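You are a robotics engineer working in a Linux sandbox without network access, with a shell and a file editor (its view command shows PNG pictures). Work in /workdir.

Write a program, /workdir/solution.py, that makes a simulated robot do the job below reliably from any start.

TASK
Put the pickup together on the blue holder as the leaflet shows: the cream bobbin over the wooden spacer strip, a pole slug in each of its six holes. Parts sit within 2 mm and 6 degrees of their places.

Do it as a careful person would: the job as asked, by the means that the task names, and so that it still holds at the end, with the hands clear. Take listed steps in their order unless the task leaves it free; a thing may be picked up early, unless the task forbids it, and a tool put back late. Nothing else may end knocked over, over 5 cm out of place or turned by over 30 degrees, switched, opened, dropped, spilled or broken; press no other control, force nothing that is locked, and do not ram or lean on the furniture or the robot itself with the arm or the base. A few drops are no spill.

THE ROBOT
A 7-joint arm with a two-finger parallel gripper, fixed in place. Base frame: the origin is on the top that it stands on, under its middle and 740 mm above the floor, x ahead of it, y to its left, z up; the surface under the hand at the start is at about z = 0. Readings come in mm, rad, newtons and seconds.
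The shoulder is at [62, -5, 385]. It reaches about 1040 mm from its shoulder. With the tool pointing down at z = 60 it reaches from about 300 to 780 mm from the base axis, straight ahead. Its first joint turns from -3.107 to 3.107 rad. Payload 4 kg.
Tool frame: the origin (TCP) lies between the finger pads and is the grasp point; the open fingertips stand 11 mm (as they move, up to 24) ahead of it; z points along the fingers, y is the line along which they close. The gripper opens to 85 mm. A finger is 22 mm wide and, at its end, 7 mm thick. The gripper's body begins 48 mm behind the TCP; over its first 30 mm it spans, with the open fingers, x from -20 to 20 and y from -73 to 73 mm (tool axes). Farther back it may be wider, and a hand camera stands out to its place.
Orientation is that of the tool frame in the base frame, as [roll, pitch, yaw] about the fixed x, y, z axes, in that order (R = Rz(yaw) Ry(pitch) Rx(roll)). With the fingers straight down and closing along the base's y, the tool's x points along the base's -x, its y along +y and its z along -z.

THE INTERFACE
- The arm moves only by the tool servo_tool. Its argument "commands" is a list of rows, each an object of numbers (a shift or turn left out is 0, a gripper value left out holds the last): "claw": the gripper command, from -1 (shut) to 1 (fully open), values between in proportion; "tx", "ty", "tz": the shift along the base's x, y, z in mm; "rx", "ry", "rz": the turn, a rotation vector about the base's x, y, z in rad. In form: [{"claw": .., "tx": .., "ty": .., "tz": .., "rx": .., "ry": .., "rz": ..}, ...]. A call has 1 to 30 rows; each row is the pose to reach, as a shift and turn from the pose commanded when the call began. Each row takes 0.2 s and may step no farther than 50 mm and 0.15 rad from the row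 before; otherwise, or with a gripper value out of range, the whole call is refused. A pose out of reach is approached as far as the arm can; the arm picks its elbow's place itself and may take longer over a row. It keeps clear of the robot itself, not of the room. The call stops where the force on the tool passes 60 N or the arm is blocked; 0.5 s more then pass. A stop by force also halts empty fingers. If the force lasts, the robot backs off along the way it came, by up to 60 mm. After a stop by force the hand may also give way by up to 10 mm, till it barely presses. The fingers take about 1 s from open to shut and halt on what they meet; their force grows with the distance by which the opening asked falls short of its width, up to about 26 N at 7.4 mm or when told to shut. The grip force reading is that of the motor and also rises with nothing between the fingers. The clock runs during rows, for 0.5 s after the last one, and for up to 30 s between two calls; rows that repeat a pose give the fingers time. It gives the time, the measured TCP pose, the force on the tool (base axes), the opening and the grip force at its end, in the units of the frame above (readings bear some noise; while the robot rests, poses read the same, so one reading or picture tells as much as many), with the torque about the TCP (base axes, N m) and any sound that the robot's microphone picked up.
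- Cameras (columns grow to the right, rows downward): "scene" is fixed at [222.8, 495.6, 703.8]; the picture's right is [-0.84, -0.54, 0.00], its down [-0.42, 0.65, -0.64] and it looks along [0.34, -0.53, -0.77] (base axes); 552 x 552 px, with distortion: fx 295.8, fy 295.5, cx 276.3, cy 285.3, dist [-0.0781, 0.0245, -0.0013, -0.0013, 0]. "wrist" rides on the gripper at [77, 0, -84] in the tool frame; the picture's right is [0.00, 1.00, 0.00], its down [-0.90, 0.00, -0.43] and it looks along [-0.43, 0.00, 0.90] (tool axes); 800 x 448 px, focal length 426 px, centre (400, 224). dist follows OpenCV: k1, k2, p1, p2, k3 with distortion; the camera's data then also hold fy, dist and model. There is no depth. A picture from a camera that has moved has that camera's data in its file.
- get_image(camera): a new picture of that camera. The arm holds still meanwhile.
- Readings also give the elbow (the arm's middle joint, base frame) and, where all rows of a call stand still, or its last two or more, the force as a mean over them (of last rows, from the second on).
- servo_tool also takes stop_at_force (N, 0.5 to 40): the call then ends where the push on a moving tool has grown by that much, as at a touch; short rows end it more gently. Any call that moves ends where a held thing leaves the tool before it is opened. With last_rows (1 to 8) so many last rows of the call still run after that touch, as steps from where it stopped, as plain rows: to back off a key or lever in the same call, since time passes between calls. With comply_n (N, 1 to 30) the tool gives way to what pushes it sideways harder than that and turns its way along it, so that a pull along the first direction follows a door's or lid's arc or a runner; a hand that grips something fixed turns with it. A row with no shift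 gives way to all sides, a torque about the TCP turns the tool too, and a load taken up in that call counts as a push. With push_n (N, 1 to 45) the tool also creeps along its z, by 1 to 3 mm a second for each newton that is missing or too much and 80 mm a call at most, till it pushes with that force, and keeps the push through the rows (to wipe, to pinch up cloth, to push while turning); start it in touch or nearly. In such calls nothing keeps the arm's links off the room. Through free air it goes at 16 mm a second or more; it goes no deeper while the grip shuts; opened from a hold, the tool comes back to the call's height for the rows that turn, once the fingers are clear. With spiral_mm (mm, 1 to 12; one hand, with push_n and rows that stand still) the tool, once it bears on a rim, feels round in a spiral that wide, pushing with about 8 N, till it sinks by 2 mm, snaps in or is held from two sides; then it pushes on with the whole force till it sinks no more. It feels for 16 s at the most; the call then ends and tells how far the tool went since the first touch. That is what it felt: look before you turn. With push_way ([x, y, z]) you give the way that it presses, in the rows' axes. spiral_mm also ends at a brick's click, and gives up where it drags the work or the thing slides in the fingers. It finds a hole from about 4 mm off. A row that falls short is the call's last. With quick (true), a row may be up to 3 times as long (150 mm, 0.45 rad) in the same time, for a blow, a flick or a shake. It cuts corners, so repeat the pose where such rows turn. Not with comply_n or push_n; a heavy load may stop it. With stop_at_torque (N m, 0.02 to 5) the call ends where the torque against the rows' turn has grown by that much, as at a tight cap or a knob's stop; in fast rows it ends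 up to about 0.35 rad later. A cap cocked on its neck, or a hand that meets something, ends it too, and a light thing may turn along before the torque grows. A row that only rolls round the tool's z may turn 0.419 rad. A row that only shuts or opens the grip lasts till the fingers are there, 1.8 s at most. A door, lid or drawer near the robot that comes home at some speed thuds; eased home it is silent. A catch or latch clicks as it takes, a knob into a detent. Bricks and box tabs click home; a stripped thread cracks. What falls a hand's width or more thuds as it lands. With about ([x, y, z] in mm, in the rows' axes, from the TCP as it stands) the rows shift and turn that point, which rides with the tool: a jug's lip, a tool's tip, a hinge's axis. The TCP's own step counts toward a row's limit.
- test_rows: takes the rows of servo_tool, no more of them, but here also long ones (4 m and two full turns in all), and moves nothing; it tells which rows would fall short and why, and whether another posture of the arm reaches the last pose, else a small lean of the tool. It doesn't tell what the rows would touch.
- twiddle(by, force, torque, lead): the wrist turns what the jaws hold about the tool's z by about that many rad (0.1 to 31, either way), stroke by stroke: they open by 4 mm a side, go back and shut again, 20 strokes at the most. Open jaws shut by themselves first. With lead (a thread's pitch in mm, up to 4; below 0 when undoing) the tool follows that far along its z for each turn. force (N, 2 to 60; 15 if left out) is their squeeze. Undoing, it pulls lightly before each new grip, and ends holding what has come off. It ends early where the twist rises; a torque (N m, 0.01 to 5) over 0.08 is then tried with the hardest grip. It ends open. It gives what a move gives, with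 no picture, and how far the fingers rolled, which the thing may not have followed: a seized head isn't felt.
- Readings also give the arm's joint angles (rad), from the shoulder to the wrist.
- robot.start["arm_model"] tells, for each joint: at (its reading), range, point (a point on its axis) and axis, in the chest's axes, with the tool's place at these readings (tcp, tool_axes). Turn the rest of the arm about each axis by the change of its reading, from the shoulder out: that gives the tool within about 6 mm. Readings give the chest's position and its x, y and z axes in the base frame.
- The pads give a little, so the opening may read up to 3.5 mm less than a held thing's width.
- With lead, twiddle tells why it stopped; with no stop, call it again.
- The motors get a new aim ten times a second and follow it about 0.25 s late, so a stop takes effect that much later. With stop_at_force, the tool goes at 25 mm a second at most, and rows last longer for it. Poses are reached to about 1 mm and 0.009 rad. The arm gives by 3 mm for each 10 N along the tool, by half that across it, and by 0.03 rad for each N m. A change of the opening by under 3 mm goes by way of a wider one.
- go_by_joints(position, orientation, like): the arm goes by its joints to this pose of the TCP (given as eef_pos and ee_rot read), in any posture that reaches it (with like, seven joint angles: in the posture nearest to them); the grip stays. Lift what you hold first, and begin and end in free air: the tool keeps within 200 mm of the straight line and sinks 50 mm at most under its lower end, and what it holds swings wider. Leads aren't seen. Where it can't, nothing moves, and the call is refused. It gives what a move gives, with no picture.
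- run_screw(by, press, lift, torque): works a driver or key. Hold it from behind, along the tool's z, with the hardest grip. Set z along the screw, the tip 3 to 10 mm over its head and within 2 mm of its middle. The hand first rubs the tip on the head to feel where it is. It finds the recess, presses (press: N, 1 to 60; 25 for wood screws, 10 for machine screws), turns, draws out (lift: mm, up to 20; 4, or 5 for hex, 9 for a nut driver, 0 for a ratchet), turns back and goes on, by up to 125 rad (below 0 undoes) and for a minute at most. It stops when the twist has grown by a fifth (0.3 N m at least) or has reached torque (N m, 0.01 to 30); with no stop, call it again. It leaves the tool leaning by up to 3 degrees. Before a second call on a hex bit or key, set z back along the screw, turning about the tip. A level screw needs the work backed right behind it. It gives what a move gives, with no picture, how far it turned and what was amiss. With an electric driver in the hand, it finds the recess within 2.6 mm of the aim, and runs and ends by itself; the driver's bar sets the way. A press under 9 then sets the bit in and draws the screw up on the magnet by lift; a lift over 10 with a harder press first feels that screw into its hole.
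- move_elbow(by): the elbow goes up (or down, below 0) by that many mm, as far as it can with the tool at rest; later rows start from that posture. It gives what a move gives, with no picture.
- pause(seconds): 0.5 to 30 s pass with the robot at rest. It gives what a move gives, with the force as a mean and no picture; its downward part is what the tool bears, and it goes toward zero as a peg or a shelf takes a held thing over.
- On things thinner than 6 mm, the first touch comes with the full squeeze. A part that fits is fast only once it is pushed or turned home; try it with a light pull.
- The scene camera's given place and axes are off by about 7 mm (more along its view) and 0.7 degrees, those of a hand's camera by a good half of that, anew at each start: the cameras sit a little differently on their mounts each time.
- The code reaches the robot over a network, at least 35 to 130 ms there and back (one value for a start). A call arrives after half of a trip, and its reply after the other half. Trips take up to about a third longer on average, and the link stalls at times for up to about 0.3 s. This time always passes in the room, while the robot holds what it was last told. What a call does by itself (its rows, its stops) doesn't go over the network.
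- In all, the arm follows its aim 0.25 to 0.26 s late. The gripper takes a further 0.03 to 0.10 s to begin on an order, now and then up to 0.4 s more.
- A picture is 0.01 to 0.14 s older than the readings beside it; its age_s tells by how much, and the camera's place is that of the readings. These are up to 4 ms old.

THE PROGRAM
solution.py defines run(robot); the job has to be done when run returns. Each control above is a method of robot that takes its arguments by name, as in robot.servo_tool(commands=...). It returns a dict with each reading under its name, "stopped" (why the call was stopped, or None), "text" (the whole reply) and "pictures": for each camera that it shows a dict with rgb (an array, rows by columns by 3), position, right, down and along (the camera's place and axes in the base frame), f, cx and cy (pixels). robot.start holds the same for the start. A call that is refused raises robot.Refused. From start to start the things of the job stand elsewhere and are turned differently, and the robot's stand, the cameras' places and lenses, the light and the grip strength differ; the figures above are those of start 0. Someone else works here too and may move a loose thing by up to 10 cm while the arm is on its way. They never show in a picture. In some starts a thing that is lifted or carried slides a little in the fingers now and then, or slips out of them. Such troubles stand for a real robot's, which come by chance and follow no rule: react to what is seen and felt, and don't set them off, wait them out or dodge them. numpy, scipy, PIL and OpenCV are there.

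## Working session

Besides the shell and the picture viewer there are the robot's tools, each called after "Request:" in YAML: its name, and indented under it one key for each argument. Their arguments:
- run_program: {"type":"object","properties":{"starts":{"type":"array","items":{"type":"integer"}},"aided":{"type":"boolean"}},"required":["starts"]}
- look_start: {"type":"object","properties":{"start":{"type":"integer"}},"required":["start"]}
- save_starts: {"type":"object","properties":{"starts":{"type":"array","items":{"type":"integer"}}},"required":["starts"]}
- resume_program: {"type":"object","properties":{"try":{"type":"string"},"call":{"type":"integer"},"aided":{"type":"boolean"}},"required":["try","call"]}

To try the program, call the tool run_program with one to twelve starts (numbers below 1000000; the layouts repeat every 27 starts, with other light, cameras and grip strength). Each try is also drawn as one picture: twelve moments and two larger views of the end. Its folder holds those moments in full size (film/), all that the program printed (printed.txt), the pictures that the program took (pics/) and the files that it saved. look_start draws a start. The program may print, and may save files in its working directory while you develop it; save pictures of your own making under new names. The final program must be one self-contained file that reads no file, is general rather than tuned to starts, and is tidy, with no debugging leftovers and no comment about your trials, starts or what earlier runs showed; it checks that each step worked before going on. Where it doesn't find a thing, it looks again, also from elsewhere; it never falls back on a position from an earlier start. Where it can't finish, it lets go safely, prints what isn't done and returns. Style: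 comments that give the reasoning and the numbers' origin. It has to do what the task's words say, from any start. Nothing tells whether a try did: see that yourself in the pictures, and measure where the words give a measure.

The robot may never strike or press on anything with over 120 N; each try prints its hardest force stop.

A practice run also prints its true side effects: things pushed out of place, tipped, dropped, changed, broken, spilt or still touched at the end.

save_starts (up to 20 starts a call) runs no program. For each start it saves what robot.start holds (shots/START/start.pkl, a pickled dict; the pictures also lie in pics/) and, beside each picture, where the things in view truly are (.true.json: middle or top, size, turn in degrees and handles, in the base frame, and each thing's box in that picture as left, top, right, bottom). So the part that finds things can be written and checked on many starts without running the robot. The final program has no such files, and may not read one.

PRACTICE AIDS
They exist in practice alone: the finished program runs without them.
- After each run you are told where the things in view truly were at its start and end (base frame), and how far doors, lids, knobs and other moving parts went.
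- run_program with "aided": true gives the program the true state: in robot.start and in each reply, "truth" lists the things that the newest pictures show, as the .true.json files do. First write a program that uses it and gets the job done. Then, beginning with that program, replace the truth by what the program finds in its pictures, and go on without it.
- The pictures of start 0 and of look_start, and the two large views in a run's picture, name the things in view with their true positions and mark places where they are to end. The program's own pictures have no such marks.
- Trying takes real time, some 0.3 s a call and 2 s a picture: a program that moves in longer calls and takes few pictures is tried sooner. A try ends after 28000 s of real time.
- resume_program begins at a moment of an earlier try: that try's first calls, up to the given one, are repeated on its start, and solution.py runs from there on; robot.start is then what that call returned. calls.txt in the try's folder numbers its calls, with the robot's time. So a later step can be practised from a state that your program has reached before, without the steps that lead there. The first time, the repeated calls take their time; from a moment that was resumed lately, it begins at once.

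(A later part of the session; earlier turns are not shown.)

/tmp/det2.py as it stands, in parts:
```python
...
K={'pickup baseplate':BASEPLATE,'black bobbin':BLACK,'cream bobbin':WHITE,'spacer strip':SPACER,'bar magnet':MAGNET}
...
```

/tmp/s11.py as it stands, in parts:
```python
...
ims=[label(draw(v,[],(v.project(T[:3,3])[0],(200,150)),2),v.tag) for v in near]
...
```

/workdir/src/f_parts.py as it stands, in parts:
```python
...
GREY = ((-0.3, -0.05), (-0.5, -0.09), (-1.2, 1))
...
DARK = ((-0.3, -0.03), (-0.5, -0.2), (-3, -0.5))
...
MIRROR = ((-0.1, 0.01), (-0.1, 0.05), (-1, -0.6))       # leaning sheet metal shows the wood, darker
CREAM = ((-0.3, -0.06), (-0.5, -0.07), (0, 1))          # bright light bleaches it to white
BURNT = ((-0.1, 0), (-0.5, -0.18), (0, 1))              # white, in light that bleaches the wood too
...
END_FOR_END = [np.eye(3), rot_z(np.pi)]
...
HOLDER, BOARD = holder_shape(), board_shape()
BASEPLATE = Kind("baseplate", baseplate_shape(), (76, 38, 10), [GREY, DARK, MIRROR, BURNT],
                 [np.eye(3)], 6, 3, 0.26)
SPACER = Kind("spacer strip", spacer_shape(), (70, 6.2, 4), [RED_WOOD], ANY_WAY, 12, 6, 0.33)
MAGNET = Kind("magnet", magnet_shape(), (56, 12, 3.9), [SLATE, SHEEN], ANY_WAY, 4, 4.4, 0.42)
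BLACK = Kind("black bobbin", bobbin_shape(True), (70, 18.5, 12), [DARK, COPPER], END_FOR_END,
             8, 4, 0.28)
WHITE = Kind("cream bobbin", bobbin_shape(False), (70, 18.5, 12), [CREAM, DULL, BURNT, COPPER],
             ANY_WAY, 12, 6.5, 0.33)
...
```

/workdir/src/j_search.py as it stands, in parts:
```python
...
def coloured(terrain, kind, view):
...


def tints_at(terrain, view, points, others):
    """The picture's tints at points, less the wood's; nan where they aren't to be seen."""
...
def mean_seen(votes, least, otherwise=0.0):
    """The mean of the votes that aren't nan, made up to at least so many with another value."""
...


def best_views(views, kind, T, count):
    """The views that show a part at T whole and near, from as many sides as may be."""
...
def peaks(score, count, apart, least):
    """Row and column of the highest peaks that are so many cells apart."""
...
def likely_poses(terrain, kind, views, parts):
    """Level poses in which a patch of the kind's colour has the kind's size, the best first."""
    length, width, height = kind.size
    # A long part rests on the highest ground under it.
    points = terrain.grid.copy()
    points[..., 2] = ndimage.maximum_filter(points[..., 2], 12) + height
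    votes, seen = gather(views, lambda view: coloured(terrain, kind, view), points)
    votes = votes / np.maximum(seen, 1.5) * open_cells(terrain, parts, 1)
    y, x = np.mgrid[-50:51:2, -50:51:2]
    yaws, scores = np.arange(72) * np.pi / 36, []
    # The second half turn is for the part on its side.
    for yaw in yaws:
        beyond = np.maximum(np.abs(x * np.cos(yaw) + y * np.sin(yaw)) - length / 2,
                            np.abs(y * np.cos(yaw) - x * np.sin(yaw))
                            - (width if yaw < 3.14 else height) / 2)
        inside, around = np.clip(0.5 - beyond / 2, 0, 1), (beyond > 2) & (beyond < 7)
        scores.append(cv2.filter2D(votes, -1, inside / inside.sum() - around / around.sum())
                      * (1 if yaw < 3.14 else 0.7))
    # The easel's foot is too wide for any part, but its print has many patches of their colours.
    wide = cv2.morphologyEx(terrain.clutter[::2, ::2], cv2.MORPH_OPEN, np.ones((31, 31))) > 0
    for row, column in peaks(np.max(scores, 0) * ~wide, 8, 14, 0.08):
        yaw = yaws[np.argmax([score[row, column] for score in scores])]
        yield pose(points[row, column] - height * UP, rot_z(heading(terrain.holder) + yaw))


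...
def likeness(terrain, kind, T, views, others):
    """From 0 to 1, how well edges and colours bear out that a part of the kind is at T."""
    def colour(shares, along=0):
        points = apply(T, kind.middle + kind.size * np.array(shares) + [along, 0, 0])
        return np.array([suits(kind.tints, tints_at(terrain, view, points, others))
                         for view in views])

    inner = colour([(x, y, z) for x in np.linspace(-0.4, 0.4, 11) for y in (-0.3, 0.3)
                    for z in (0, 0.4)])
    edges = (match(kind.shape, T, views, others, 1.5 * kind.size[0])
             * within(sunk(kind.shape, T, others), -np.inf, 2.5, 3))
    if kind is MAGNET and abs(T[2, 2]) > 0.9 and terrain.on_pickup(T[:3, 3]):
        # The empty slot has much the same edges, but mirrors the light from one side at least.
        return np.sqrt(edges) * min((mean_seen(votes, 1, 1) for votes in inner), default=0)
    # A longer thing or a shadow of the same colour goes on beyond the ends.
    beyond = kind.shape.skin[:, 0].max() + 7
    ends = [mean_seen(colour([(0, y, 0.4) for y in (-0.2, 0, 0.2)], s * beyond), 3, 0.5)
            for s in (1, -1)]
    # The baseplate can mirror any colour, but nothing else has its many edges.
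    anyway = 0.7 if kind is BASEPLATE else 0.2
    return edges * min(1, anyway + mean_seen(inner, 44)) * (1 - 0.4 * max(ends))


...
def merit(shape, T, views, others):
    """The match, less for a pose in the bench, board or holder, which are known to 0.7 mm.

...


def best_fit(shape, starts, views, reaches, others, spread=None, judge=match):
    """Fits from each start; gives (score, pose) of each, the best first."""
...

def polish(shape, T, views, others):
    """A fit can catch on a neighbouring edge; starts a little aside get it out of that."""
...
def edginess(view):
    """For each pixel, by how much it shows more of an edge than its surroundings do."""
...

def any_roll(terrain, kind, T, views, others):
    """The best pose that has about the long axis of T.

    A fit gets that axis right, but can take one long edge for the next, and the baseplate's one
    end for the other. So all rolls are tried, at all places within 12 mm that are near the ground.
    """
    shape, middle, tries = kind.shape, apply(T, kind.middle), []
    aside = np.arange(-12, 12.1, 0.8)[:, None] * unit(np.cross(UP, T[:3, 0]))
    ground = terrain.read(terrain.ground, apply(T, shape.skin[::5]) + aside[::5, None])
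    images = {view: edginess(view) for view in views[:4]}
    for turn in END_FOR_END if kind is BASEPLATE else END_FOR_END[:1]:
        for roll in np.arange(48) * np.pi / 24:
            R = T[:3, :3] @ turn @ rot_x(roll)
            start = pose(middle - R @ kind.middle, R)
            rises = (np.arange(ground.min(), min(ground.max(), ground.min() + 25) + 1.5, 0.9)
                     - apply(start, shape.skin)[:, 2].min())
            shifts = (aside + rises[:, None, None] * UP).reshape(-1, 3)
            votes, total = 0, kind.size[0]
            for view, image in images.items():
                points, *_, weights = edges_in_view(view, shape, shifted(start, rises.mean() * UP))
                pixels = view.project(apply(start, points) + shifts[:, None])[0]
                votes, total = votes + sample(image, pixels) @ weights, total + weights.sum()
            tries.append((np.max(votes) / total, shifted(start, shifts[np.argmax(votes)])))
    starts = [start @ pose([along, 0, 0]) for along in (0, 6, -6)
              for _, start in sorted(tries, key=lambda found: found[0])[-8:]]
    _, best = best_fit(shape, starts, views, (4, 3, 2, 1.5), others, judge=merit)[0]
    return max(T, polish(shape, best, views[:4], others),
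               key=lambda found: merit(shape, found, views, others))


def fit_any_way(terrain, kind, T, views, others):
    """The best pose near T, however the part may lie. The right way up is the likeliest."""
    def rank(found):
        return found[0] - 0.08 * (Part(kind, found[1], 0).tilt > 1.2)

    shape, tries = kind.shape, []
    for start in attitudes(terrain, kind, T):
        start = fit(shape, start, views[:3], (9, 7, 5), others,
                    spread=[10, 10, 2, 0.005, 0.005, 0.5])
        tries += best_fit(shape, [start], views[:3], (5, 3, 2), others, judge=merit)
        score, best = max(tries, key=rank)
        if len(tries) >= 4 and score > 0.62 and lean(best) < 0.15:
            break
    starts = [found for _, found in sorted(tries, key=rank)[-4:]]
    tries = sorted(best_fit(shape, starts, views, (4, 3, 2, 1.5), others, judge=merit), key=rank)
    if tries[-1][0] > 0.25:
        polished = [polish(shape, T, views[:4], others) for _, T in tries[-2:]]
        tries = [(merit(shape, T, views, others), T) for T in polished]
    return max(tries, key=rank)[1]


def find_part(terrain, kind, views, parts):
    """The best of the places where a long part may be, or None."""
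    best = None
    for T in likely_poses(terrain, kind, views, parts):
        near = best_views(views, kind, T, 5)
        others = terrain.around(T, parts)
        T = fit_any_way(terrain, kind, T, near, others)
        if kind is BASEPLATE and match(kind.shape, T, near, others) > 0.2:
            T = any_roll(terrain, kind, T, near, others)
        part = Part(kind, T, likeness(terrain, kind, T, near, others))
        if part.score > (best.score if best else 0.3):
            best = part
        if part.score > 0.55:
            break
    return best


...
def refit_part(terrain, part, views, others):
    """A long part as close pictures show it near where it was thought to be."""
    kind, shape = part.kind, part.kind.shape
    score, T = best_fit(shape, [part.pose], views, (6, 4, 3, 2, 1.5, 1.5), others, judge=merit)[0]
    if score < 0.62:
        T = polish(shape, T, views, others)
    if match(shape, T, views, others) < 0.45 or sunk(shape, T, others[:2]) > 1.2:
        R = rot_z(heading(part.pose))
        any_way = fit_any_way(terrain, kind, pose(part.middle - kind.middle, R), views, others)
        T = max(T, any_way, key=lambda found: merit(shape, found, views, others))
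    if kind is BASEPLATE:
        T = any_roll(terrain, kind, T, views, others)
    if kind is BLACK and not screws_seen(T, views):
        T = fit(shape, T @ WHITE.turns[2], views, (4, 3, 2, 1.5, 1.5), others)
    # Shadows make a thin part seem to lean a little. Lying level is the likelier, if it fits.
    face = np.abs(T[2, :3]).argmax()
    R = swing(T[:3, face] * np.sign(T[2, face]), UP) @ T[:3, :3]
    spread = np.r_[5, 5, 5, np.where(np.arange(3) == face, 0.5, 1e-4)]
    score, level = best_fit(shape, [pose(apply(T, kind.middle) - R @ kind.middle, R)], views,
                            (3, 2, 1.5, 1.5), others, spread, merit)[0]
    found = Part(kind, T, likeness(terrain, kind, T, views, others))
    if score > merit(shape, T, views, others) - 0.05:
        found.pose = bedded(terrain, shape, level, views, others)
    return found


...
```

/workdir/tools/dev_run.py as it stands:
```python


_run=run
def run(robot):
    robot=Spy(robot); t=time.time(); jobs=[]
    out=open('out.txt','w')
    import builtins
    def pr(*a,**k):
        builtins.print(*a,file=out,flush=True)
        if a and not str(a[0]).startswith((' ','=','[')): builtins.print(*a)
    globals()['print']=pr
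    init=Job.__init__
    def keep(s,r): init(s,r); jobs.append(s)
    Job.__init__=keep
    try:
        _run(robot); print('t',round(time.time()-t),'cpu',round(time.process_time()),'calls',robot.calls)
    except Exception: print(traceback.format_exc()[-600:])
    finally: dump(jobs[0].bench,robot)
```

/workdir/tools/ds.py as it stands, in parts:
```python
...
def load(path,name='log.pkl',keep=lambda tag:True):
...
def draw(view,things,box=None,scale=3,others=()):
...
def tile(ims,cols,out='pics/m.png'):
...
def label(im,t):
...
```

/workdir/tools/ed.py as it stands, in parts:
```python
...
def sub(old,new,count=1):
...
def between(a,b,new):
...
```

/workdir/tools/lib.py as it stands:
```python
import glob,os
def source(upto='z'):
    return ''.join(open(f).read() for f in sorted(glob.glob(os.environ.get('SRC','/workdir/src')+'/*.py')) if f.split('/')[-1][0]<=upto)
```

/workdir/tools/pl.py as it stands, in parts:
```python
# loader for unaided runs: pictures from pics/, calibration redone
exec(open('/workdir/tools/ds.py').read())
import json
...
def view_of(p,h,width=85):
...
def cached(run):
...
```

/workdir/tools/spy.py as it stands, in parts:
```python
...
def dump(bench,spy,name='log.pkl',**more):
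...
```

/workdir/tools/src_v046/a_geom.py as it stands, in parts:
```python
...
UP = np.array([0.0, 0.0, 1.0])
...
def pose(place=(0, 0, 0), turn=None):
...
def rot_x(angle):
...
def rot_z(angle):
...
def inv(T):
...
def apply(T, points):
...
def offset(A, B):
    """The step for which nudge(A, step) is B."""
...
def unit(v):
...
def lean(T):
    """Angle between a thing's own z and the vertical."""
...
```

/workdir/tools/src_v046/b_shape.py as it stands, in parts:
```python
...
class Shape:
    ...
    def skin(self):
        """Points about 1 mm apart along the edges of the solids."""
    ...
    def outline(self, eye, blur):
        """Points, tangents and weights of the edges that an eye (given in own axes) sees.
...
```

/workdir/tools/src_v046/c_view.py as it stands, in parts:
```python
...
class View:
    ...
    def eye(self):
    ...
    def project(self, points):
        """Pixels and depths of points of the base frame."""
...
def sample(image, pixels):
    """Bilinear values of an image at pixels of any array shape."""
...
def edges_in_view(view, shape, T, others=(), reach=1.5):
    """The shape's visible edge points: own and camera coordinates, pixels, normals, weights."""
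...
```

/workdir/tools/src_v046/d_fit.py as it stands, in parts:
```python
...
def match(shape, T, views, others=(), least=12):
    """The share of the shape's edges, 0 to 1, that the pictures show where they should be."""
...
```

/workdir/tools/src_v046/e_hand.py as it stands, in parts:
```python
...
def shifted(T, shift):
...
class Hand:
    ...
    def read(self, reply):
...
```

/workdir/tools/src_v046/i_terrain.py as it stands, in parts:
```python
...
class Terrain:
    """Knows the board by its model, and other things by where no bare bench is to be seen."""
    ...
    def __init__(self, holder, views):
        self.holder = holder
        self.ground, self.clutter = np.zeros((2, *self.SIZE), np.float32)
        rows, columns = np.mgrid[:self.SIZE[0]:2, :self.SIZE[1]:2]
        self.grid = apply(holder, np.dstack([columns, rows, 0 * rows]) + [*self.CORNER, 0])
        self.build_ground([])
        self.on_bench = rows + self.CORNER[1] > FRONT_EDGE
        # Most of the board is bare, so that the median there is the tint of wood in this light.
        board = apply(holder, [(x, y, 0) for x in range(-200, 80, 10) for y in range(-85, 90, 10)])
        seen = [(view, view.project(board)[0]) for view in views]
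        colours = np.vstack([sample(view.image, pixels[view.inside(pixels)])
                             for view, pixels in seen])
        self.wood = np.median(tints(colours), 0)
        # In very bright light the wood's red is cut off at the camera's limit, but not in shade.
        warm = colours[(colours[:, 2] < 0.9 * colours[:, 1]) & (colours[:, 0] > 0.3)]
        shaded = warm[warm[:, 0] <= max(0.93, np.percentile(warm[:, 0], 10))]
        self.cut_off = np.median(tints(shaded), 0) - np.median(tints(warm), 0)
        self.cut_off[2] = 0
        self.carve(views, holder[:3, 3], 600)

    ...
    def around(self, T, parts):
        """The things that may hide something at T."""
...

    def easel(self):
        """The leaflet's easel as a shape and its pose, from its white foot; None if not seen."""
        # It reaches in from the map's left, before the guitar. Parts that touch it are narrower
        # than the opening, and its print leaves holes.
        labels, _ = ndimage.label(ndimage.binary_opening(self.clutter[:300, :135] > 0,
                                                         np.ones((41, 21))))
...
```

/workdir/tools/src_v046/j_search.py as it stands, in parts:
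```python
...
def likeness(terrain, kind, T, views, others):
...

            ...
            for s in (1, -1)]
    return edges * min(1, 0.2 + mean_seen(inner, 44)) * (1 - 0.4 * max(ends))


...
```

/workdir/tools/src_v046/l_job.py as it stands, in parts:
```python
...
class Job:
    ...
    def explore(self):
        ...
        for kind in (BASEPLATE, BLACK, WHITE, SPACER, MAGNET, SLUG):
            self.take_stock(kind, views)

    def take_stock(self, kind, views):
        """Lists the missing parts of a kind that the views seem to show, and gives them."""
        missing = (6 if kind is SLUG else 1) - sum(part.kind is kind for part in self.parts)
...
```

```bash
cd /workdir; cut -c1-170 runs/048_start7/out.txt | head -110; echo ------; grep -v "sighted\|in hand\|base \|put " runs/048_start9/out.txt | cut -c1-150 | head -70
```

```text
  refit baseplate 0.59>0.40 moved [0.3 0.7 0.3] lean 0.0 T:[-0.1  0.3  0.5] tilt 0
TIP 1.75 True
  sighted 0.66 [-0.47 -0.25 -0.47] tool off [ 18.06   1.03 -17.3 ]
  sighted 0.53 [0.46 0.17 0.46] tool off [ 0.08 -0.17 -0.45]
  shut 71.2 [0.4, -0.4, 0.5]
  grip 71.2 for 70.2
  elbow 118 of 224 [-0.2  1.5 -1.   1.4 -0.   0.4 -1.5]
  in hand 0.54 [ 0.22 -0.33  0.24] [-0.   0.   0.1] | 0.55 [ 0.21 -0.24  0.55] [0.1 0.1 0.1] T:[ 0.6 -0.4  0.5] tilt 100
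  in hand 0.55 [0.05 0.05 0.13] [ 0.  0. -0.] | 0.56 [0.05 0.15 0.35] [ 0.4  0.3 -0.1] T:[0.6 0.2 0.9] tilt 100
  put (0, 0) [0.23 0.05 1.25] True lift 0.0 [-0.2, -0.6, 0.4]
== baseplate call 84 t 135
  search 6 []
  search 18 []
  search 28 []
baseplate: it wasn't found
== baseplate call 192 t 264
  base 0.48 [0.29 0.01 0.03] [-0. -0. -0.]
  refit baseplate 0.00>0.15 moved [-3.4  0.3 25.1] lean 180.0 T:[106.3   7.6 -14.6] tilt 125
  search 18 [(array([758., 346.,  35.]), np.float64(0.33))]
  refit baseplate 0.33>0.27 moved [-10.1   1.3  18.8] lean 111.1 T:[-185.1   44.6    5.2] tilt 125
  drag [-16.6  -6.9   0. ] False
baseplate: the fingers have no room at it
== baseplate call 238 t 341
  refit baseplate 0.27>0.29 moved [11.2 -1.6  1.1] lean 112.4 T:[-185.7   33.5    7.2] tilt 125
  drag [-16.6  -6.9   0. ] False
baseplate: the fingers have no room at it
== baseplate call 242 t 350
  refit baseplate 0.29>0.14 moved [-10.4 -10.5  10.5] lean 135.4 T:[-181.7   22.4    5.2] tilt 125
  search 5 []
  search 18 [(array([749., 346.,  45.]), np.float64(0.33))]
  refit baseplate 0.33>0.27 moved [-4.7 12.8 14.4] lean 107.9 T:[-181.4   49.6   -2.3] tilt 125
  plan cost 25.01 goal 9 w 25.4 open 34.4 tip [32.  -1.  10.8] lift 0.0 lean 52>55
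  sighted 0.02 [0. 0. 0.] tool off [ 26.14  -0.39 -18.37]
baseplate: it isn't under the fingers
== baseplate call 301 t 467
  refit baseplate 0.27>0.23 moved [0.  0.7 4.3] lean 112.8 T:[-164.7   49.1    0.5] tilt 125
  search 5 []
  search 18 [(array([762., 344.,  28.]), np.float64(0.39))]
  refit baseplate 0.39>0.14 moved [-1.2 -1.1  7.8] lean 141.5 T:[-189.4   59.5    7.4] tilt 125
  search 18 [(array([404., 171.,  22.]), np.float64(0.52))]
  refit baseplate 0.52>0.46 moved [0.  1.  0.5] lean 180.0 T:[175.8 229.9   9. ] tilt 125
  plan cost 13.77 goal 8 w 70.2 open 79.2 tip [-0.  10.1  2.2] lift 0.0 lean 52>38
  sighted 0.67 [ 0.36 -0.36  0.46] tool off [ 13.11  -0.02 -10.1 ]
  sighted 0.64 [-0.21  0.37 -0.27] tool off [0.4  0.17 0.17]
  shut 40.6 [-1.9, 0.9, 11.8]
  STOP 372 servo_tool stopped in row 3: the held thing left the tool; the commanded pose is now the measured one [403. 195.  42.]
  grip 0.1 for 70.2
baseplate: the fingers didn't get it
== baseplate call 373 t 608
  refit baseplate 0.46>0.33 moved [-8.9 -9.7 -0.9] lean 180.0 T:[166.4 239.4   8. ] tilt 125
  plan cost 18.20 goal 8 w 70.2 open 76.2 tip [ 0.  10.1  2.2] lift 0.0 lean 52>38
  sighted 0.43 [ 0.27 -0.22  0.35] tool off [12.57 -0.5  -9.05]
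  sighted 0.42 [-0.25 -0.09 -0.32] tool off [ 0.86 -0.36 -0.24]
  shut 0.0 [-0.6, 1.3, 11.6]
  STOP 390 servo_tool stopped in row 3: the held thing left the tool; the commanded pose is now the measured one [414. 185.  48.]
  grip 0.0 for 70.2
baseplate: the fingers didn't get it
== baseplate call 391 t 637
  refit baseplate 0.33>0.22 moved [-5.7 -8.3 -1.1] lean 177.9 T:[160.5 247.5   6.9] tilt 125
  search 6 []
  search 18 [(array([759., 465.,  26.]), np.float64(0.33))]
  refit baseplate 0.33>0.17 moved [ 5.7 -0.8  4.3] lean 118.0 T:[-187.9  -68.4    3.9] tilt 125
  search 18 []
  search 28 []
baseplate: it wasn't found
== baseplate call 508 t 792
  base 0.58 [-0.03 -0.12  0.  ] [ 0.   0.  -0.1]
  refit baseplate 0.00>0.15 moved [-2.1  0.4 25.2] lean 180.0 T:[107.8   7.6 -14.7] tilt 125
  search 18 [(array([766., 348.,  19.]), np.float64(0.34))]
  refit baseplate 0.34>0.15 moved [-1.8 -0.1 -0.1] lean 139.6 T:[-190.9   51.9    9.4] tilt 125
  search 18 [(array([445., 150.,  20.]), np.float64(0.32))]
  refit baseplate 0.32>0.28 moved [-2.8  2.5 -1.6] lean 180.0 T:[131.5 249.7   8.6] tilt 125
  plan cost 21.61 goal 8 w 70.2 open 76.2 tip [ 0.  10.1  2.2] lift 0.0 lean 52>38
  sighted 0.66 [0.47 0.03 0.6 ] tool off [ 13.57   0.22 -11.21]
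  sighted 0.66 [-0.01 -0.02 -0.01] tool off [ 0.78 -0.13 -0.33]
  shut 0.0 [0.9, 0.8, 13.6]
  STOP 577 servo_tool stopped in row 3: the held thing left the tool; the commanded pose is now the measured one [452. 175.  48.]
  grip 0.6 for 70.2
baseplate: the fingers didn't get it
== baseplate call 578 t 950
  refit baseplate 0.28>0.15 moved [ 1.  -8.1 -0.3] lean 180.0 T:[133.6 258.4   8.3] tilt 125
  search 6 []
  search 18 []
  search 28 []
baseplate: it wasn't found
Stopped: the baseplate couldn't be put in.
Not in place: baseplate, spacer strip, magnet, black bobbin, cream bobbin, pole slug, pole slug, pole slug, pole slug, pole slug, pole slug.
t 1689 cpu 397 calls 690
------
  refit baseplate 0.77>0.71 moved [ 0.1 -0.2 -0.2] lean 0.0 T:[ 0.4 -0.1  0.5] tilt 0
TIP 1.75 True
  shut 71.0 [0.0, -0.5, 0.4]
  grip 71.0 for 70.2
== baseplate call 84 t 136
  search 6 [(array([696., -91.,  28.]), np.float64(0.6))]
  refit baseplate 0.60>0.66 moved [-0.1  0.1  0.2] lean 123.3 T:[-0.1 -0.8 -0.4] tilt 125
  plan cost 7.36 goal 4.5 w 70.2 open 79.2 tip [0.  7.5 8.4] lift 0.0 lean 58>45
  shut 71.0 [-0.1, -0.3, 0.5]
  grip 71.0 for 70.2
== baseplate call 122 t 195
  refit baseplate 0.66>0.58 moved [-0.4  0.9 -2.7] lean 0.0 T:[ 0.7 -0.1  0.5] tilt 0
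  plan cost 1.08 goal 0.0 w 70.2 open 79.2 tip [-0.  -0.   5.9] lift 0.0 lean 0>0
  shut 71.1 [-0.7, 0.7, 0.0]
  grip 71.1 for 70.2
== baseplate call 155 t 247
  refit baseplate 0.58>0.54 moved [-0.5 -0.8  0. ] lean 0.0 T:[-0.3 -0.2  0.5] tilt 0
  miss [-0.69 -0.13  0.  ] [-0.  -0.   0.3]
SEATED (1.75,) 79 calls T:[-0.3 -0.2  0.5] tilt 0
  refit baseplate 0.54>0.44 moved [0.1 0.2 0. ] lean 0.0 T:[-0.2 -0.1  0.5] tilt 0
TIP -1.75 True
  shut 70.7 [0.2, -0.5, 0.4]
  grip 70.7 for 70.2
== baseplate call 188 t 302
  search 6 [(array([ 721., -112.,   28.]), np.float64(0.65))]
  refit baseplate 0.65>0.67 moved [ 0.1 -0.2  0.7] lean 125.0 T:[-0.7 -0.5  0.3] tilt 125
  plan cost 7.41 goal 4.5 w 70.2 open 79.2 tip [-0.  -6.1 11.9] lift 0.0 lean 58>47
  shut 70.9 [0.2, 0.3, 0.6]
  grip 70.9 for 70.2
== baseplate call 226 t 360
  refit baseplate 0.67>0.69 moved [ 0.1  0.4 -2.4] lean 0.0 T:[-0.2  0.2  0.5] tilt 0
  plan cost 0.97 goal 0.0 w 70.2 open 79.2 tip [-0.  -0.   5.9] lift 0.0 lean 0>0
  shut 70.8 [-0.2, -0.3, 1.4]
  grip 70.8 for 70.2
== baseplate call 257 t 399
  refit baseplate 0.69>0.43 moved [ 0.4  0.2 -0. ] lean 0.0 T:[ 0.  -0.3  0.5] tilt 0
  miss [ 0.2   0.46 -0.  ] [-0.  -0.   0.1]
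SEATED (-1.75,) 77 calls T:[ 0.  -0.3  0.5] tilt 0
  refit baseplate 0.43>0.54 moved [-0.1 -0.  -0. ] lean 0.0 T:[-0.1 -0.3  0.5] tilt 0
TIP 1.75 True
  shut 70.8 [-0.4, 0.4, 0.0]
  grip 70.8 for 70.2
  refit baseplate 0.54>0.54 moved [0.3 2.8 8.6] lean 124.2 T:[0.8 0.3 0. ] tilt 125
TIP 3.14 True
  shut 70.8 [1.1, -0.4, 0.4]
  grip 70.8 for 70.2
  STOP 311 servo_tool stopped in row 8: the held thing left the tool; the commanded pose is now the measured one [555. -53. 104.]
TIP setback stopped in row 8: the held thing left the tool; the commanded pose is now the measured one
== baseplate call 313 t 482
  search 6 [(array([542., -69.,  14.]), np.float64(0.72))]
  refit baseplate 0.72>0.74 moved [-0.4  0.4 -0.4] lean 0.0 T:[-0.2  0.1  0.5] tilt 0
  plan cost 0.96 goal 0.0 w 70.2 open 79.2 tip [-0.  -0.   5.9] lift 0.0 lean 0>0
  shut 70.8 [-0.8, -0.3, 0.2]
  grip 70.8 for 70.2
== baseplate call 355 t 537
  refit baseplate 0.74>0.51 moved [ 0.  -0.2  0. ] lean 0.0 T:[-0.3 -0.4  0.5] tilt 0
  miss [ 0.29  0.42 -0.01] [-0.   0.   0.1]
SEATED (1.75, 3.14) 50 calls T:[-0.3 -0.4  0.5] tilt 0
  refit baseplate 0.51>0.68 moved [ 0.1  0.2 -0. ] lean 0.0 T:[-0.1 -0.3  0.5] tilt 0
TIP -0.75 True
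  shut 70.7 [0.6, 0.0, -0.3]
  grip 70.7 for 70.2
== baseplate call 388 t 587
  search 6 [(array([710., -91.,  17.]), np.float64(0.75))]
  refit baseplate 0.75>0.69 moved [-0.  -0.1 -0.4] lean 33.8 T:[ 0.5 -0.3  0.3] tilt 34
  plan cost 2.22 goal 0.0 w 70.3 open 79.3 tip [-0.   4.7  5.6] lift 0.0 lean 8>26
  shut 70.8 [-0.6, -0.4, 1.1]
  grip 70.8 for 70.3
== baseplate call 431 t 640
  refit baseplate 0.69>0.43 moved [-0.1  0.1 -0. ] lean 0.0 T:[ 0.4 -0.7  0.5] tilt 0
```

```bash
cd /workdir
cat > /tmp/a.py <<'E'
exec(open('/workdir/tools/ds.py').read())
cv2.setNumThreads(2); K=BASEPLATE
d,h,V=load('runs/048_start7',keep=lambda tag:tag<192); H=d['holder']; d['log']=None
print([v.tag for v in V])
views=[v for v in V if v.tag<59]; t=Terrain(H,views)
known=[]
for kind in (BLACK,WHITE,MAGNET):
    p=find_part(t,kind,views,known)
    if p: known.append(p)
pickle.dump([(p.kind.name,p.pose) for p in known],open('/tmp/known7.pkl','wb'))
W=[v for v in V if 84<v.tag<99]; tr=[x for v in W for x in v.truth if 'base' in x['name']][0]; print(tr)
c=np.array(tr['centre']); ims=[]
for lo,hi in ((84,99),(100,136),(137,192)):
    W=[v for v in V if lo<v.tag<=hi]
    print([apply(T,K.middle).round() for T in likely_poses(t,K,W,known)])
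    for v in best_views(W,K,pose(c),5):
        px=v.project(c[None])[0][0]; im=draw(v,[],(px,(200,200)),1)
        vv=copy(v); vv.rgb=np.repeat(np.uint8(255*coloured(t,K,v))[...,None],3,2); ims+= [label(im,v.tag),draw(vv,[],(px,(200,200)),1)]
    ims+=[0*ims[0]]*(-len(ims)%10)
tile([cv2.resize(i,(140,140)) for i in ims],10)
E
timeout 500 python3 /tmp/a.py
```

```text
[2, 4, 6, 8, 10, 12, 14, 18, 20, 24, 26, 28, 30, 32, 34, 36, 38, 40, 42, 44, 46, 48, 50, 52, 54, 56, 58, 60, 62, 64, 67, 69, 72, 78, 80, 82, 88, 90, 92, 94, 96, 98, 100, 102, 104, 106, 108, 110, 112, 114, 116, 118, 120, 122, 125, 127, 129, 131, 133, 135, 137, 139, 141, 143, 145, 147, 149, 151, 153, 155, 157, 159, 161, 163, 166, 168, 170, 172, 174, 176, 178, 180, 182, 184, 186, 188, 190]
{'name': 'pickup baseplate', 'centre': [580.0, 402.0, 24.0], 'size': [95.0, 38.0, 22.0], 'yaw': 1.0, 'tilt': 125, 'foot_top_z': [2.0, 46.0]}
[array([770., 413.,   5.]), array([758., 467.,   5.]), array([768., 385.,   5.]), array([756., 439.,   5.]), array([506., 181.,   5.]), array([758., 497.,   5.]), array([518., 207.,   5.]), array([460., 421.,  30.])]
[array([770., 351.,   5.]), array([768., 417.,   5.]), array([770., 383.,   5.]), array([508., 177.,   5.]), array([500., 149.,   5.]), array([768., 323.,   5.]), array([582., 399.,  14.]), array([584., 195.,   5.])]
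[array([792., 333.,   5.]), array([772., 353.,   5.]), array([506., 171.,   5.]), array([498., 143.,   5.]), array([ 98., 153.,   5.]), array([582., 205.,   5.]), array([766., 321.,   5.]), array([508., 199.,   5.])]
```

View /workdir/pics/m.png

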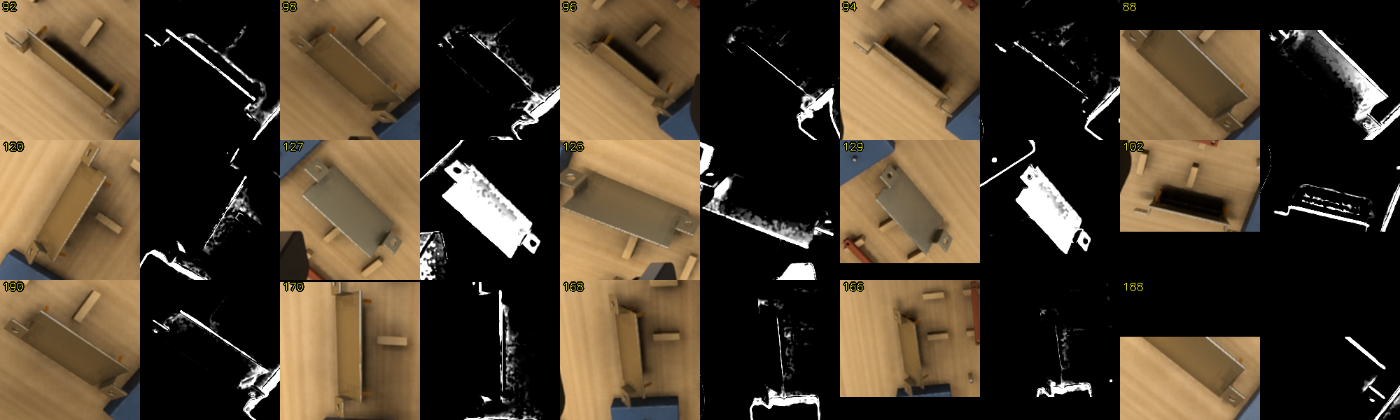

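```bash
cd /workdir && cat > /tmp/e.py <<'E'
exec(open('/workdir/tools/ed.py').read())
sub('''    # The baseplate can mirror any colour, but nothing else has its many edges.
    anyway = 0.7 if kind is BASEPLATE else 0.2
    return edges * min(1, anyway + mean_seen(inner, 44)) * (1 - 0.4 * max(ends))
''','''    return edges * min(1, 0.2 + mean_seen(inner, 44)) * (1 - 0.4 * max(ends))
''')
E
python3 /tmp/e.py
cat > /tmp/a.py <<'E'
exec(open('/workdir/tools/pl.py').read())
cv2.setNumThreads(2); K=BASEPLATE
def stats(t,W,T0):
    o=t.around(T0,[])
    for v in best_views(W,K,T0,9):
        pts=apply(T0,[(x,y,9.2) for x in np.linspace(-25,25,9) for y in (0,6,12)])
        tt=tints_at(t,v,pts,o); print(v.tag,round(unit(apply(inv(T0),v.eye))[2],2),np.nanpercentile(tt,20,0),np.nanpercentile(tt,80,0))
d,h,V=load('runs/048_start7',keep=lambda tag:tag<192); H=d['holder']; d['log']=None
views=[v for v in V if v.tag<59]; t=Terrain(H,views); W=[v for v in V if 84<v.tag]
c=np.array([580,402,24.]); nv=best_views(W,K,pose(c),5); o=t.around(pose(c),[])
T0=any_roll(t,K,pose(c-[0,0,5],rot_z(0.02)),nv,o); print(apply(T0,[0,0,11]),np.degrees(lean(T0)),match(K.shape,T0,nv,o)); pickle.dump(T0,open('/tmp/T7.pkl','wb'))
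stats(t,W,T0); del V,W,views,nv
P,h,t,V=cached('047_start1042'); stats(t,[view_of(p,h) for p in P if 177<p[0]<300],pickle.load(open('/tmp/T1042.pkl','rb')))
E
timeout 500 python3 /tmp/a.py 2>&1 | grep -v Warn
```

```text
[580.25 402.17  23.73] 124.02565535879852 0.41552329537780053
120 -0.46 [ 0.05  0.16 -0.2 ] [ 0.06  0.18 -0.16]
92 -0.19 [ 0.04  0.13 -0.26] [ 0.05  0.15 -0.17]
127 -0.84 [-0.12 -0.13 -0.24] [-0.1  -0.1  -0.19]
96 -0.18 [ 0.05  0.13 -0.35] [ 0.06  0.15 -0.3 ]
125 -0.76 [-0.07 -0.06 -0.31] [-0.04 -0.02 -0.25]
129 -0.72 [-0.1  -0.14 -0.3 ] [-0.08 -0.1  -0.21]
102 0.19 [-0.09 -0.16 -1.65] [ 0.09  0.16 -0.19]
98 -0.45 [ 0.04  0.14 -0.56] [ 0.06  0.16 -0.52]
94 -0.06 [ 0.    0.03 -0.11] [ 0.02  0.08 -0.07]
299 0.22 [ 0.04  0.01 -0.61] [ 0.05  0.04 -0.46]
186 0.59 [ 0.07  0.12 -0.55] [ 0.08  0.14 -0.48]
227 0.07 [-0.15 -0.3   0.03] [-0.1  -0.22  0.15]
267 0.03 [-0.07 -0.17 -0.07] [-0.05 -0.15  0.13]
180 -0.08 [-0.01 -0.09 -0.56] [ 0.03  0.   -0.39]
189 0.65 [ 0.06  0.08 -0.68] [ 0.07  0.1  -0.62]
191 0.48 [ 0.07  0.11 -0.54] [ 0.08  0.14 -0.45]
290 0.31 [ 0.   -0.03 -0.59] [ 0.05  0.07 -0.39]
219 -0.07 [-0.01 -0.04 -0.51] [ 0.03 -0.01 -0.33]
```

```bash
cd /workdir && cat > /tmp/e.py <<'E'
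exec(open('/workdir/tools/ed.py').read())
sub('''CREAM = ((''','''YELLOWED = ((0.02, 0.1), (0.08, 0.2), (-0.8, -0.25))    # or, if it is steep, yellower than shade
CREAM = ((''')
sub("(76, 38, 10), [GREY, DARK, MIRROR, BURNT],\n                 [np.eye(3)], 6, 3, 0.26)","(76, 38, 10),\n                 [GREY, DARK, MIRROR, YELLOWED, BURNT], [np.eye(3)], 6, 3, 0.26)")
sub('''        self.ground, self.clutter = np.zeros((2, *self.SIZE), np.float32)
''','''        self.ground, self.clutter = np.zeros((2, *self.SIZE), np.float32)
        self.foreign = np.zeros(self.SIZE, bool)
''')
sub('''    def easel(self):
''','''    def note_foreign(self, parts):
        """Keeps in mind where other things than the parts stand now."""
        rest = self.clutter > 0
        for part in parts:
            rest &= ~self.outline(apply(part.pose, part.kind.shape.skin), 6)
        self.foreign = ndimage.maximum_filter(ndimage.minimum_filter(rest, 7), 19)

    def easel(self):
''')
sub('''    for row, column in peaks(np.max(scores, 0) * ~wide, 8, 14, 0.08):
''','''    # A part that has gone missing is likelier where the bench was bare before.
    chance = np.where(terrain.foreign[::2, ::2], 0.3, 1) * ~wide
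    for row, column in peaks(np.max(scores, 0) * chance, 8, 14, 0.08):
''')
sub('''            self.take_stock(kind, views)

''','''            self.take_stock(kind, views)
        self.terrain.note_foreign(self.parts)

''')
E
python3 /tmp/e.py
cat > /tmp/a.py <<'E'
exec(open('/workdir/tools/pl.py').read())
cv2.setNumThreads(1); K=BASEPLATE
if sys.argv[1]=='7':
    d,h,V=load('runs/048_start7',keep=lambda tag:tag<192); H=d['holder']; d['log']=None
    views=[v for v in V if v.tag<59]; t=Terrain(H,views); T0=pickle.load(open('/tmp/T7.pkl','rb'))
    get=lambda lo,hi:[v for v in V if lo<=v.tag<=hi]; spans=((85,99),(100,136),(137,192))
else:
    P,h,t,views=cached('047_start1042'); T0=pickle.load(open('/tmp/T1042.pkl','rb'))
    get=lambda lo,hi:[view_of(p,h) for p in P if lo<=p[0]<=hi]; spans=((178,189),(191,233),(236,292),(295,334),(336,394))
known=[]
for kind in (BASEPLATE,BLACK,WHITE,MAGNET):
    p=find_part(t,kind,views,known)
    if p: known.append(p); print(kind.name,p.score)
t.note_foreign(known); known=known[1:]; c=apply(T0,K.middle); ims=[]
for lo,hi in spans:
    W=get(lo,hi); print('views',lo,hi)
    for n,T in enumerate(likely_poses(t,K,W,known)):
        nv=best_views(W,K,T,5); o=t.around(T,known); F=fit_any_way(t,K,T,nv,o)
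        if match(K.shape,F,nv,o)>0.2: F=any_roll(t,K,F,nv,o)
        e=np.linalg.norm(apply(F,K.middle)-c)
        print('  ',n,apply(T,K.middle).round(),f'{e:.1f}/{np.linalg.norm(offset(T0,F)[3:]):.2f} lean {np.degrees(lean(F)):.0f} match {match(K.shape,F,nv,o):.2f} like {likeness(t,K,F,nv,o):.2f}',flush=True)
        if e<3: break
    v=best_views(W,K,T0,5)[0]
    if lo<200: ims+=[cv2.resize(v.rgb[...,::-1],None,fx=.4,fy=.4),cv2.resize(np.repeat(np.uint8(255*coloured(t,K,v))[...,None],3,2),None,fx=.4,fy=.4)]
ims.append(cv2.resize(np.repeat(np.uint8(255*t.foreign)[...,None],3,2),(262,179)))
tile(ims,4,f'/tmp/m{sys.argv[1]}.png')
E
timeout 500 python3 /tmp/a.py 7 > /tmp/o1 2>&1 & timeout 500 python3 /tmp/a.py 1042 > /tmp/o2 2>&1; wait; cat /tmp/o1 /tmp/o2; python3 -c "
import cv2,numpy as np
cv2.imwrite('/workdir/pics/m.png',np.vstack([cv2.imread('/tmp/m7.png'),cv2.imread('/tmp/m1042.png')]))"
```

```text
baseplate 0.5812891230103514
black bobbin 0.5716246704411024
cream bobbin 0.48952414672588956
magnet 0.6179836833408364
views 85 99
   0 [580. 407.  14.] 4.3/1.18 lean 57 match 0.16 like 0.08
   1 [376. 289.   5.] 238.4/2.18 lean 6 match 0.13 like 0.07
   2 [404. 293.  14.] 211.1/3.10 lean 53 match 0.10 like 0.06
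   3 [340. 303.  14.] 251.9/2.98 lean 12 match 0.13 like 0.03
   4 [554. 395.  14.] 28.8/3.11 lean 51 match 0.10 like 0.05
   5 [426. 333.  14.] 168.8/2.21 lean 5 match 0.05 like 0.02
   6 [608. 409.  14.] 28.2/1.22 lean 54 match 0.07 like 0.03
   7 [310. 303.  14.] 290.9/3.08 lean 7 match 0.14 like 0.03
views 100 136
   0 [582. 397.  14.] 15.7/2.48 lean 18 match 0.17 like 0.09
   1 [ 76. 291.   5.] 517.3/1.29 lean 50 match 0.11 like 0.04
   2 [582. 187.   5.] 221.6/2.62 lean 1 match 0.09 like 0.05
   3 [ 60. 109.   5.] 595.8/1.87 lean 58 match 0.15 like 0.11
   4 [52. 79.  5.] 616.9/2.99 lean 47 match 0.08 like 0.03
   5 [546. 401.  14.] 35.5/3.08 lean 55 match 0.09 like 0.04
   6 [570. 215.   5.] 192.3/3.08 lean 55 match 0.10 like 0.06
   7 [498. 209.   5.] 212.8/2.64 lean 10 match 0.07 like 0.04
views 137 192
   0 [584. 407.  14.] 6.0/1.16 lean 57 match 0.17 like 0.11
   1 [512.  77.   5.] 335.9/3.03 lean 26 match 0.11 like 0.07
   2 [ 98. 153.   5.] 541.8/2.42 lean 4 match 0.09 like 0.05
   3 [582. 201.   5.] 205.8/2.18 lean 29 match 0.12 like 0.07
   4 [558. 395.  14.] 26.1/3.14 lean 56 match 0.09 like 0.04
   5 [606.  95.   5.] 315.1/2.43 lean 7 match 0.06 like 0.04
   6 [ 98. 123.   5.] 555.1/2.46 lean 1 match 0.08 like 0.05
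   7 [ 52. 435.   5.] 525.5/2.69 lean 30 match 0.01 like 0.00
baseplate 0.6647145109766328
black bobbin 0.6976344979685025
cream bobbin 0.7330827273502901
magnet 0.8080636058982651
views 178 189
   0 [570. 486.  13.] 0.4/0.01 lean 73 match 0.58 like 0.39
views 191 233
   0 [568. 490.  13.] 6.9/3.08 lean 30 match 0.19 like 0.06
   1 [500. 516.   5.] 73.1/0.22 lean 60 match 0.11 like 0.04
   2 [566.  76.   5.] 400.1/2.32 lean 60 match 0.18 like 0.06
   3 [458. 494.  13.] 109.0/2.33 lean 61 match 0.09 like 0.04
   4 [860. 223.   5.] 388.9/3.12 lean 54 match 0.08 like 0.07
   5 [596. 486.  13.] 29.7/3.10 lean 53 match 0.13 like 0.05
   6 [540. 492.  13.] 28.4/3.00 lean 10 match 0.11 like 0.03
   7 [602. 220.   5.] 266.4/3.08 lean 11 match 0.12 like 0.06
views 236 292
   0 [566. 490.  13.] 0.4/0.02 lean 73 match 0.61 like 0.39
views 295 334
   0 [568. 490.  13.] 1.5/0.01 lean 73 match 0.59 like 0.31
views 336 394
   0 [860. 135.   5.] 456.8/2.17 lean 52 match 0.10 like 0.03
   1 [498. 520.   5.] 77.1/1.85 lean 33 match 0.10 like 0.02
   2 [566. 488.  13.] 0.4/0.02 lean 74 match 0.62 like 0.49
```

View /workdir/pics/m.png

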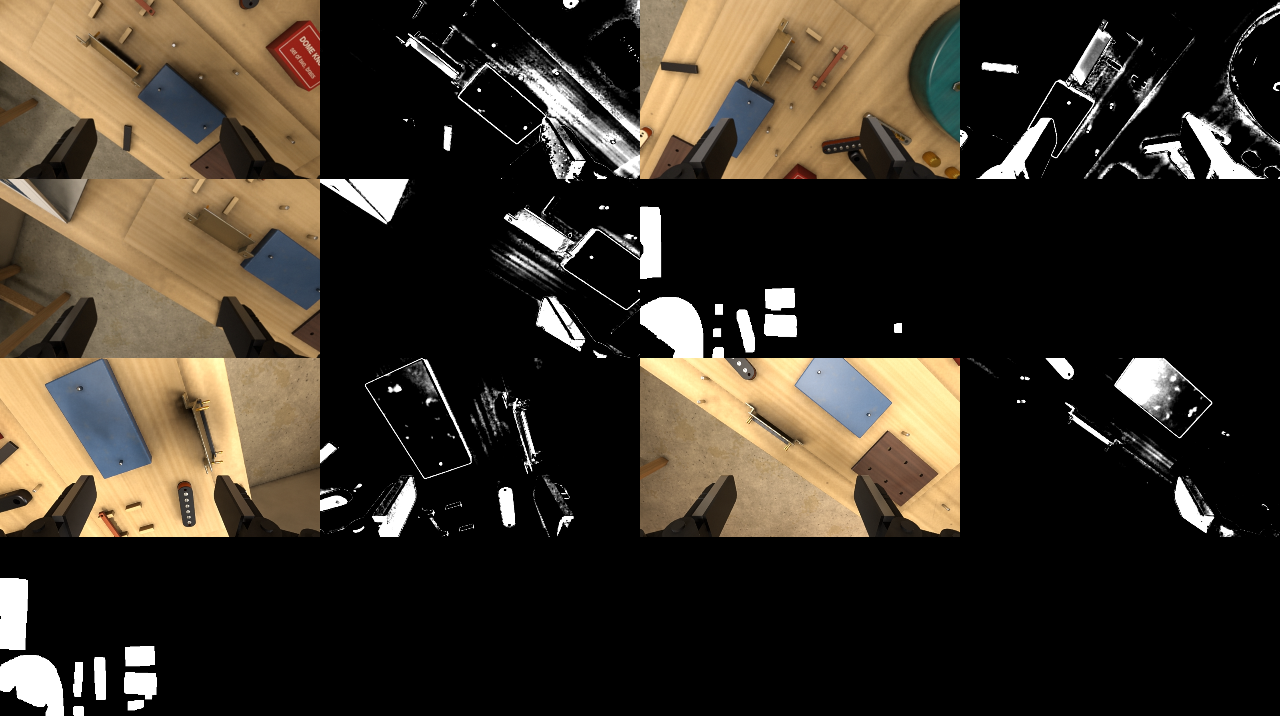

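```bash
cd /workdir && cat > /tmp/e.py <<'E'
exec(open('/workdir/tools/ed.py').read())
between('def any_roll(terrain, kind, T, views, others):','def fit_any_way(','''def any_roll(terrain, T, views, others):
    """The baseplate's best pose that has about the long axis of T.

    A fit gets that axis right, but can take one of the many long edges for the next, and one end
    for the other. So all rolls are tried, at all places within 12 mm that are near the ground.
    """
    shape, middle, tries = BASEPLATE.shape, apply(T, BASEPLATE.middle), []
    aside = np.arange(-12, 12.1, 0.8)[:, None] * unit(np.cross(UP, T[:3, 0]))
    ground = terrain.read(terrain.ground, apply(T, shape.skin[::5]) + aside[::5, None])
    heights = np.arange(ground.min(), min(ground.max(), ground.min() + 25) + 1.5, 0.9)
    images = {view: edginess(view) for view in views[:4]}
    for R in [T[:3, :3] @ turn @ rot_x(k * np.pi / 24) for turn in END_FOR_END for k in range(48)]:
        start = pose(middle - R @ BASEPLATE.middle, R)
        rises = heights - apply(start, shape.skin)[:, 2].min()
        shifts = (aside + rises[:, None, None] * UP).reshape(-1, 3)
        votes, total = np.zeros(len(shifts)), BASEPLATE.size[0]
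        for view, image in images.items():
            points, *_, weights = edges_in_view(view, shape, shifted(start, rises.mean() * UP))
            votes += sample(image, view.project(apply(start, points) + shifts[:, None])[0]) @ weights
            total += weights.sum()
        tries.append((votes.max() / total, shifted(start, shifts[votes.argmax()])))
    starts = [start @ pose([along, 0, 0]) for along in (0, 6, -6)
              for _, start in sorted(tries, key=lambda found: found[0])[-8:]]
    _, best = best_fit(shape, starts, views, (4, 3, 2, 1.5), others, judge=merit)[0]
    return max(T, polish(shape, best, views[:4], others),
               key=lambda found: merit(shape, found, views, others))


''')
sub('''        if kind is BASEPLATE and match(kind.shape, T, near, others) > 0.2:
            T = any_roll(terrain, kind, T, near, others)
''','''        if kind is BASEPLATE and 0.12 < match(kind.shape, T, near, others) < 0.62:
            T = any_roll(terrain, T, near, others)
''')
sub('''    if kind is BASEPLATE:
        T = any_roll(terrain, kind, T, views, others)
''','''    if kind is BASEPLATE:
        T = any_roll(terrain, T, views, others)
''')
E
python3 /tmp/e.py
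sed -i 's/if match(K.shape,F,nv,o)>0.2: F=any_roll(t,K,F,nv,o)/if match(K.shape,F,nv,o)>0.12: F=any_roll(t,F,nv,o)/' /tmp/a.py
timeout 500 python3 /tmp/a.py 7 > /tmp/o1 2>&1 & timeout 500 python3 /tmp/a.py 1042 > /tmp/o2 2>&1; wait; cat /tmp/o1 /tmp/o2; ls -la runs/*/log.pkl | awk '{print $9, int($5/1e6)}' | tr '\n' ' '
```

```text
baseplate 0.5812891230103514
black bobbin 0.5716246704411024
cream bobbin 0.48952414672588956
magnet 0.6179836833408364
views 85 99
   0 [580. 407.  14.] 0.4/0.01 lean 124 match 0.43 like 0.33
views 100 136
   0 [582. 397.  14.] 0.4/0.02 lean 124 match 0.44 like 0.36
views 137 192
   0 [584. 407.  14.] 0.7/0.02 lean 124 match 0.46 like 0.37
baseplate 0.6624744093239917
black bobbin 0.6976344979685025
cream bobbin 0.7330827273502901
magnet 0.8080636058982651
views 178 189
   0 [570. 486.  13.] 0.4/0.01 lean 73 match 0.58 like 0.39
views 191 233
   0 [568. 490.  13.] 0.6/0.01 lean 73 match 0.61 like 0.34
views 236 292
   0 [566. 490.  13.] 0.4/0.02 lean 73 match 0.61 like 0.39
views 295 334
   0 [568. 490.  13.] 1.5/0.01 lean 73 match 0.59 like 0.31
views 336 394
   0 [860. 135.   5.] 456.8/2.17 lean 52 match 0.10 like 0.03
   1 [498. 520.   5.] 77.1/1.85 lean 33 match 0.10 like 0.02
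   2 [566. 488.  13.] 0.4/0.02 lean 74 match 0.62 like 0.49
runs/008_start5/log.pkl 38 runs/012_start0/log.pkl 31 runs/012_start3/log.pkl 30 runs/012_start4/log.pkl 6 runs/013_start1/log.pkl 12 runs/013_start12/log.pkl 16 runs/013_start4/log.pkl 12 runs/014_start3/log.pkl 15 runs/015_start3/log.pkl 4 runs/016_start30/log.pkl 34 runs/016_start57/log.pkl 31 runs/021_start0/log.pkl 13 runs/021_start22/log.pkl 13 runs/021_start23/log.pkl 13 runs/021_start5/log.pkl 12 runs/024_start0/log.pkl 35 runs/025_start0/log.pkl 31 runs/025_start10/log.pkl 23 runs/025_start11/log.pkl 25 runs/025_start21/log.pkl 36 runs/025_start23/log.pkl 12 runs/025_start26/log.pkl 14 runs/025_start4/log.pkl 20 runs/025_start6/log.pkl 28 runs/027_start15/log.pkl 26 runs/027_start22/log.pkl 36 runs/027_start3/log.pkl 30 runs/027_start4/log.pkl 23 runs/027_start5/log.pkl 28 runs/029_start10/log.pkl 32 runs/029_start13/log.pkl 30 runs/029_start14/log.pkl 33 runs/029_start15/log.pkl 34 runs/029_start7/log.pkl 27 runs/030_start11/log.pkl 42 runs/030_start16/log.pkl 35 runs/030_start17/log.pkl 60 runs/030_start19/log.pkl 37 runs/030_start20/log.pkl 41 runs/030_start21/log.pkl 39 runs/030_start23/log.pkl 59 runs/030_start4/log.pkl 42 runs/031_start17/log.pkl 39 runs/031_start18/log.pkl 34 runs/031_start20/log.pkl 34 runs/031_start23/log.pkl 35 runs/031_start24/log.pkl 30 runs/031_start25/log.pkl 36 runs/031_start26/log.pkl 36 runs/031_start38/log.pkl 36 runs/032_start108/log.pkl 32 runs/032_start109/log.pkl 30 runs/032_start110/log.pkl 34 runs/032_start111/log.pkl 32 runs/032_start112/log.pkl 36 runs/032_start113/log.pkl 32 runs/032_start114/log.pkl 30 runs/032_start115/log.pkl 36 runs/032_start116/log.pkl 32 runs/033_start117/log.pkl 30 runs/033_start118/log.pkl 35 runs/033_start119/log.pkl 58 runs/033_start120/log.pkl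 31 runs/033_start121/log.pkl 27 runs/033_start122/log.pkl 34 runs/033_start123/log.pkl 54 runs/033_start124/log.pkl 30 runs/033_start125/log.pkl 54 runs/034_start126/log.pkl 33 runs/034_start127/log.pkl 41 runs/034_start128/log.pkl 28 runs/034_start129/log.pkl 47 runs/034_start130/log.pkl 34 runs/034_start131/log.pkl 63 runs/034_start132/log.pkl 30 runs/034_start133/log.pkl 32 runs/034_start134/log.pkl 49 runs/042_start1011/log.pkl 41 runs/042_start1014/log.pkl 38 runs/042_start204/log.pkl 28 runs/042_start233/log.pkl 87 runs/042_start242/log.pkl 46 runs/042_start255/log.pkl 32 runs/042_start280/log.pkl 40 runs/042_start289/log.pkl 51 runs/042_start296/log.pkl 72 runs/043_start127/log.pkl 33 runs/043_start131/log.pkl 39 runs/043_start233/log.pkl 34 runs/043_start237/log.pkl 41 runs/043_start242/log.pkl 32 runs/043_start262/log.pkl 32 runs/043_start288/log.pkl 34 runs/043_start289/log.pkl 33 runs/043_start296/log.pkl 38 runs/044_start229/log.pkl 38 runs/044_start238/log.pkl 36 runs/044_start242/log.pkl 44 runs/044_start268/log.pkl 38 runs/044_start293/log.pkl 39 runs/044_start297/log.pkl 36 runs/048_start7/log.pkl 46 runs/048_start9/log.pkl 30 
```

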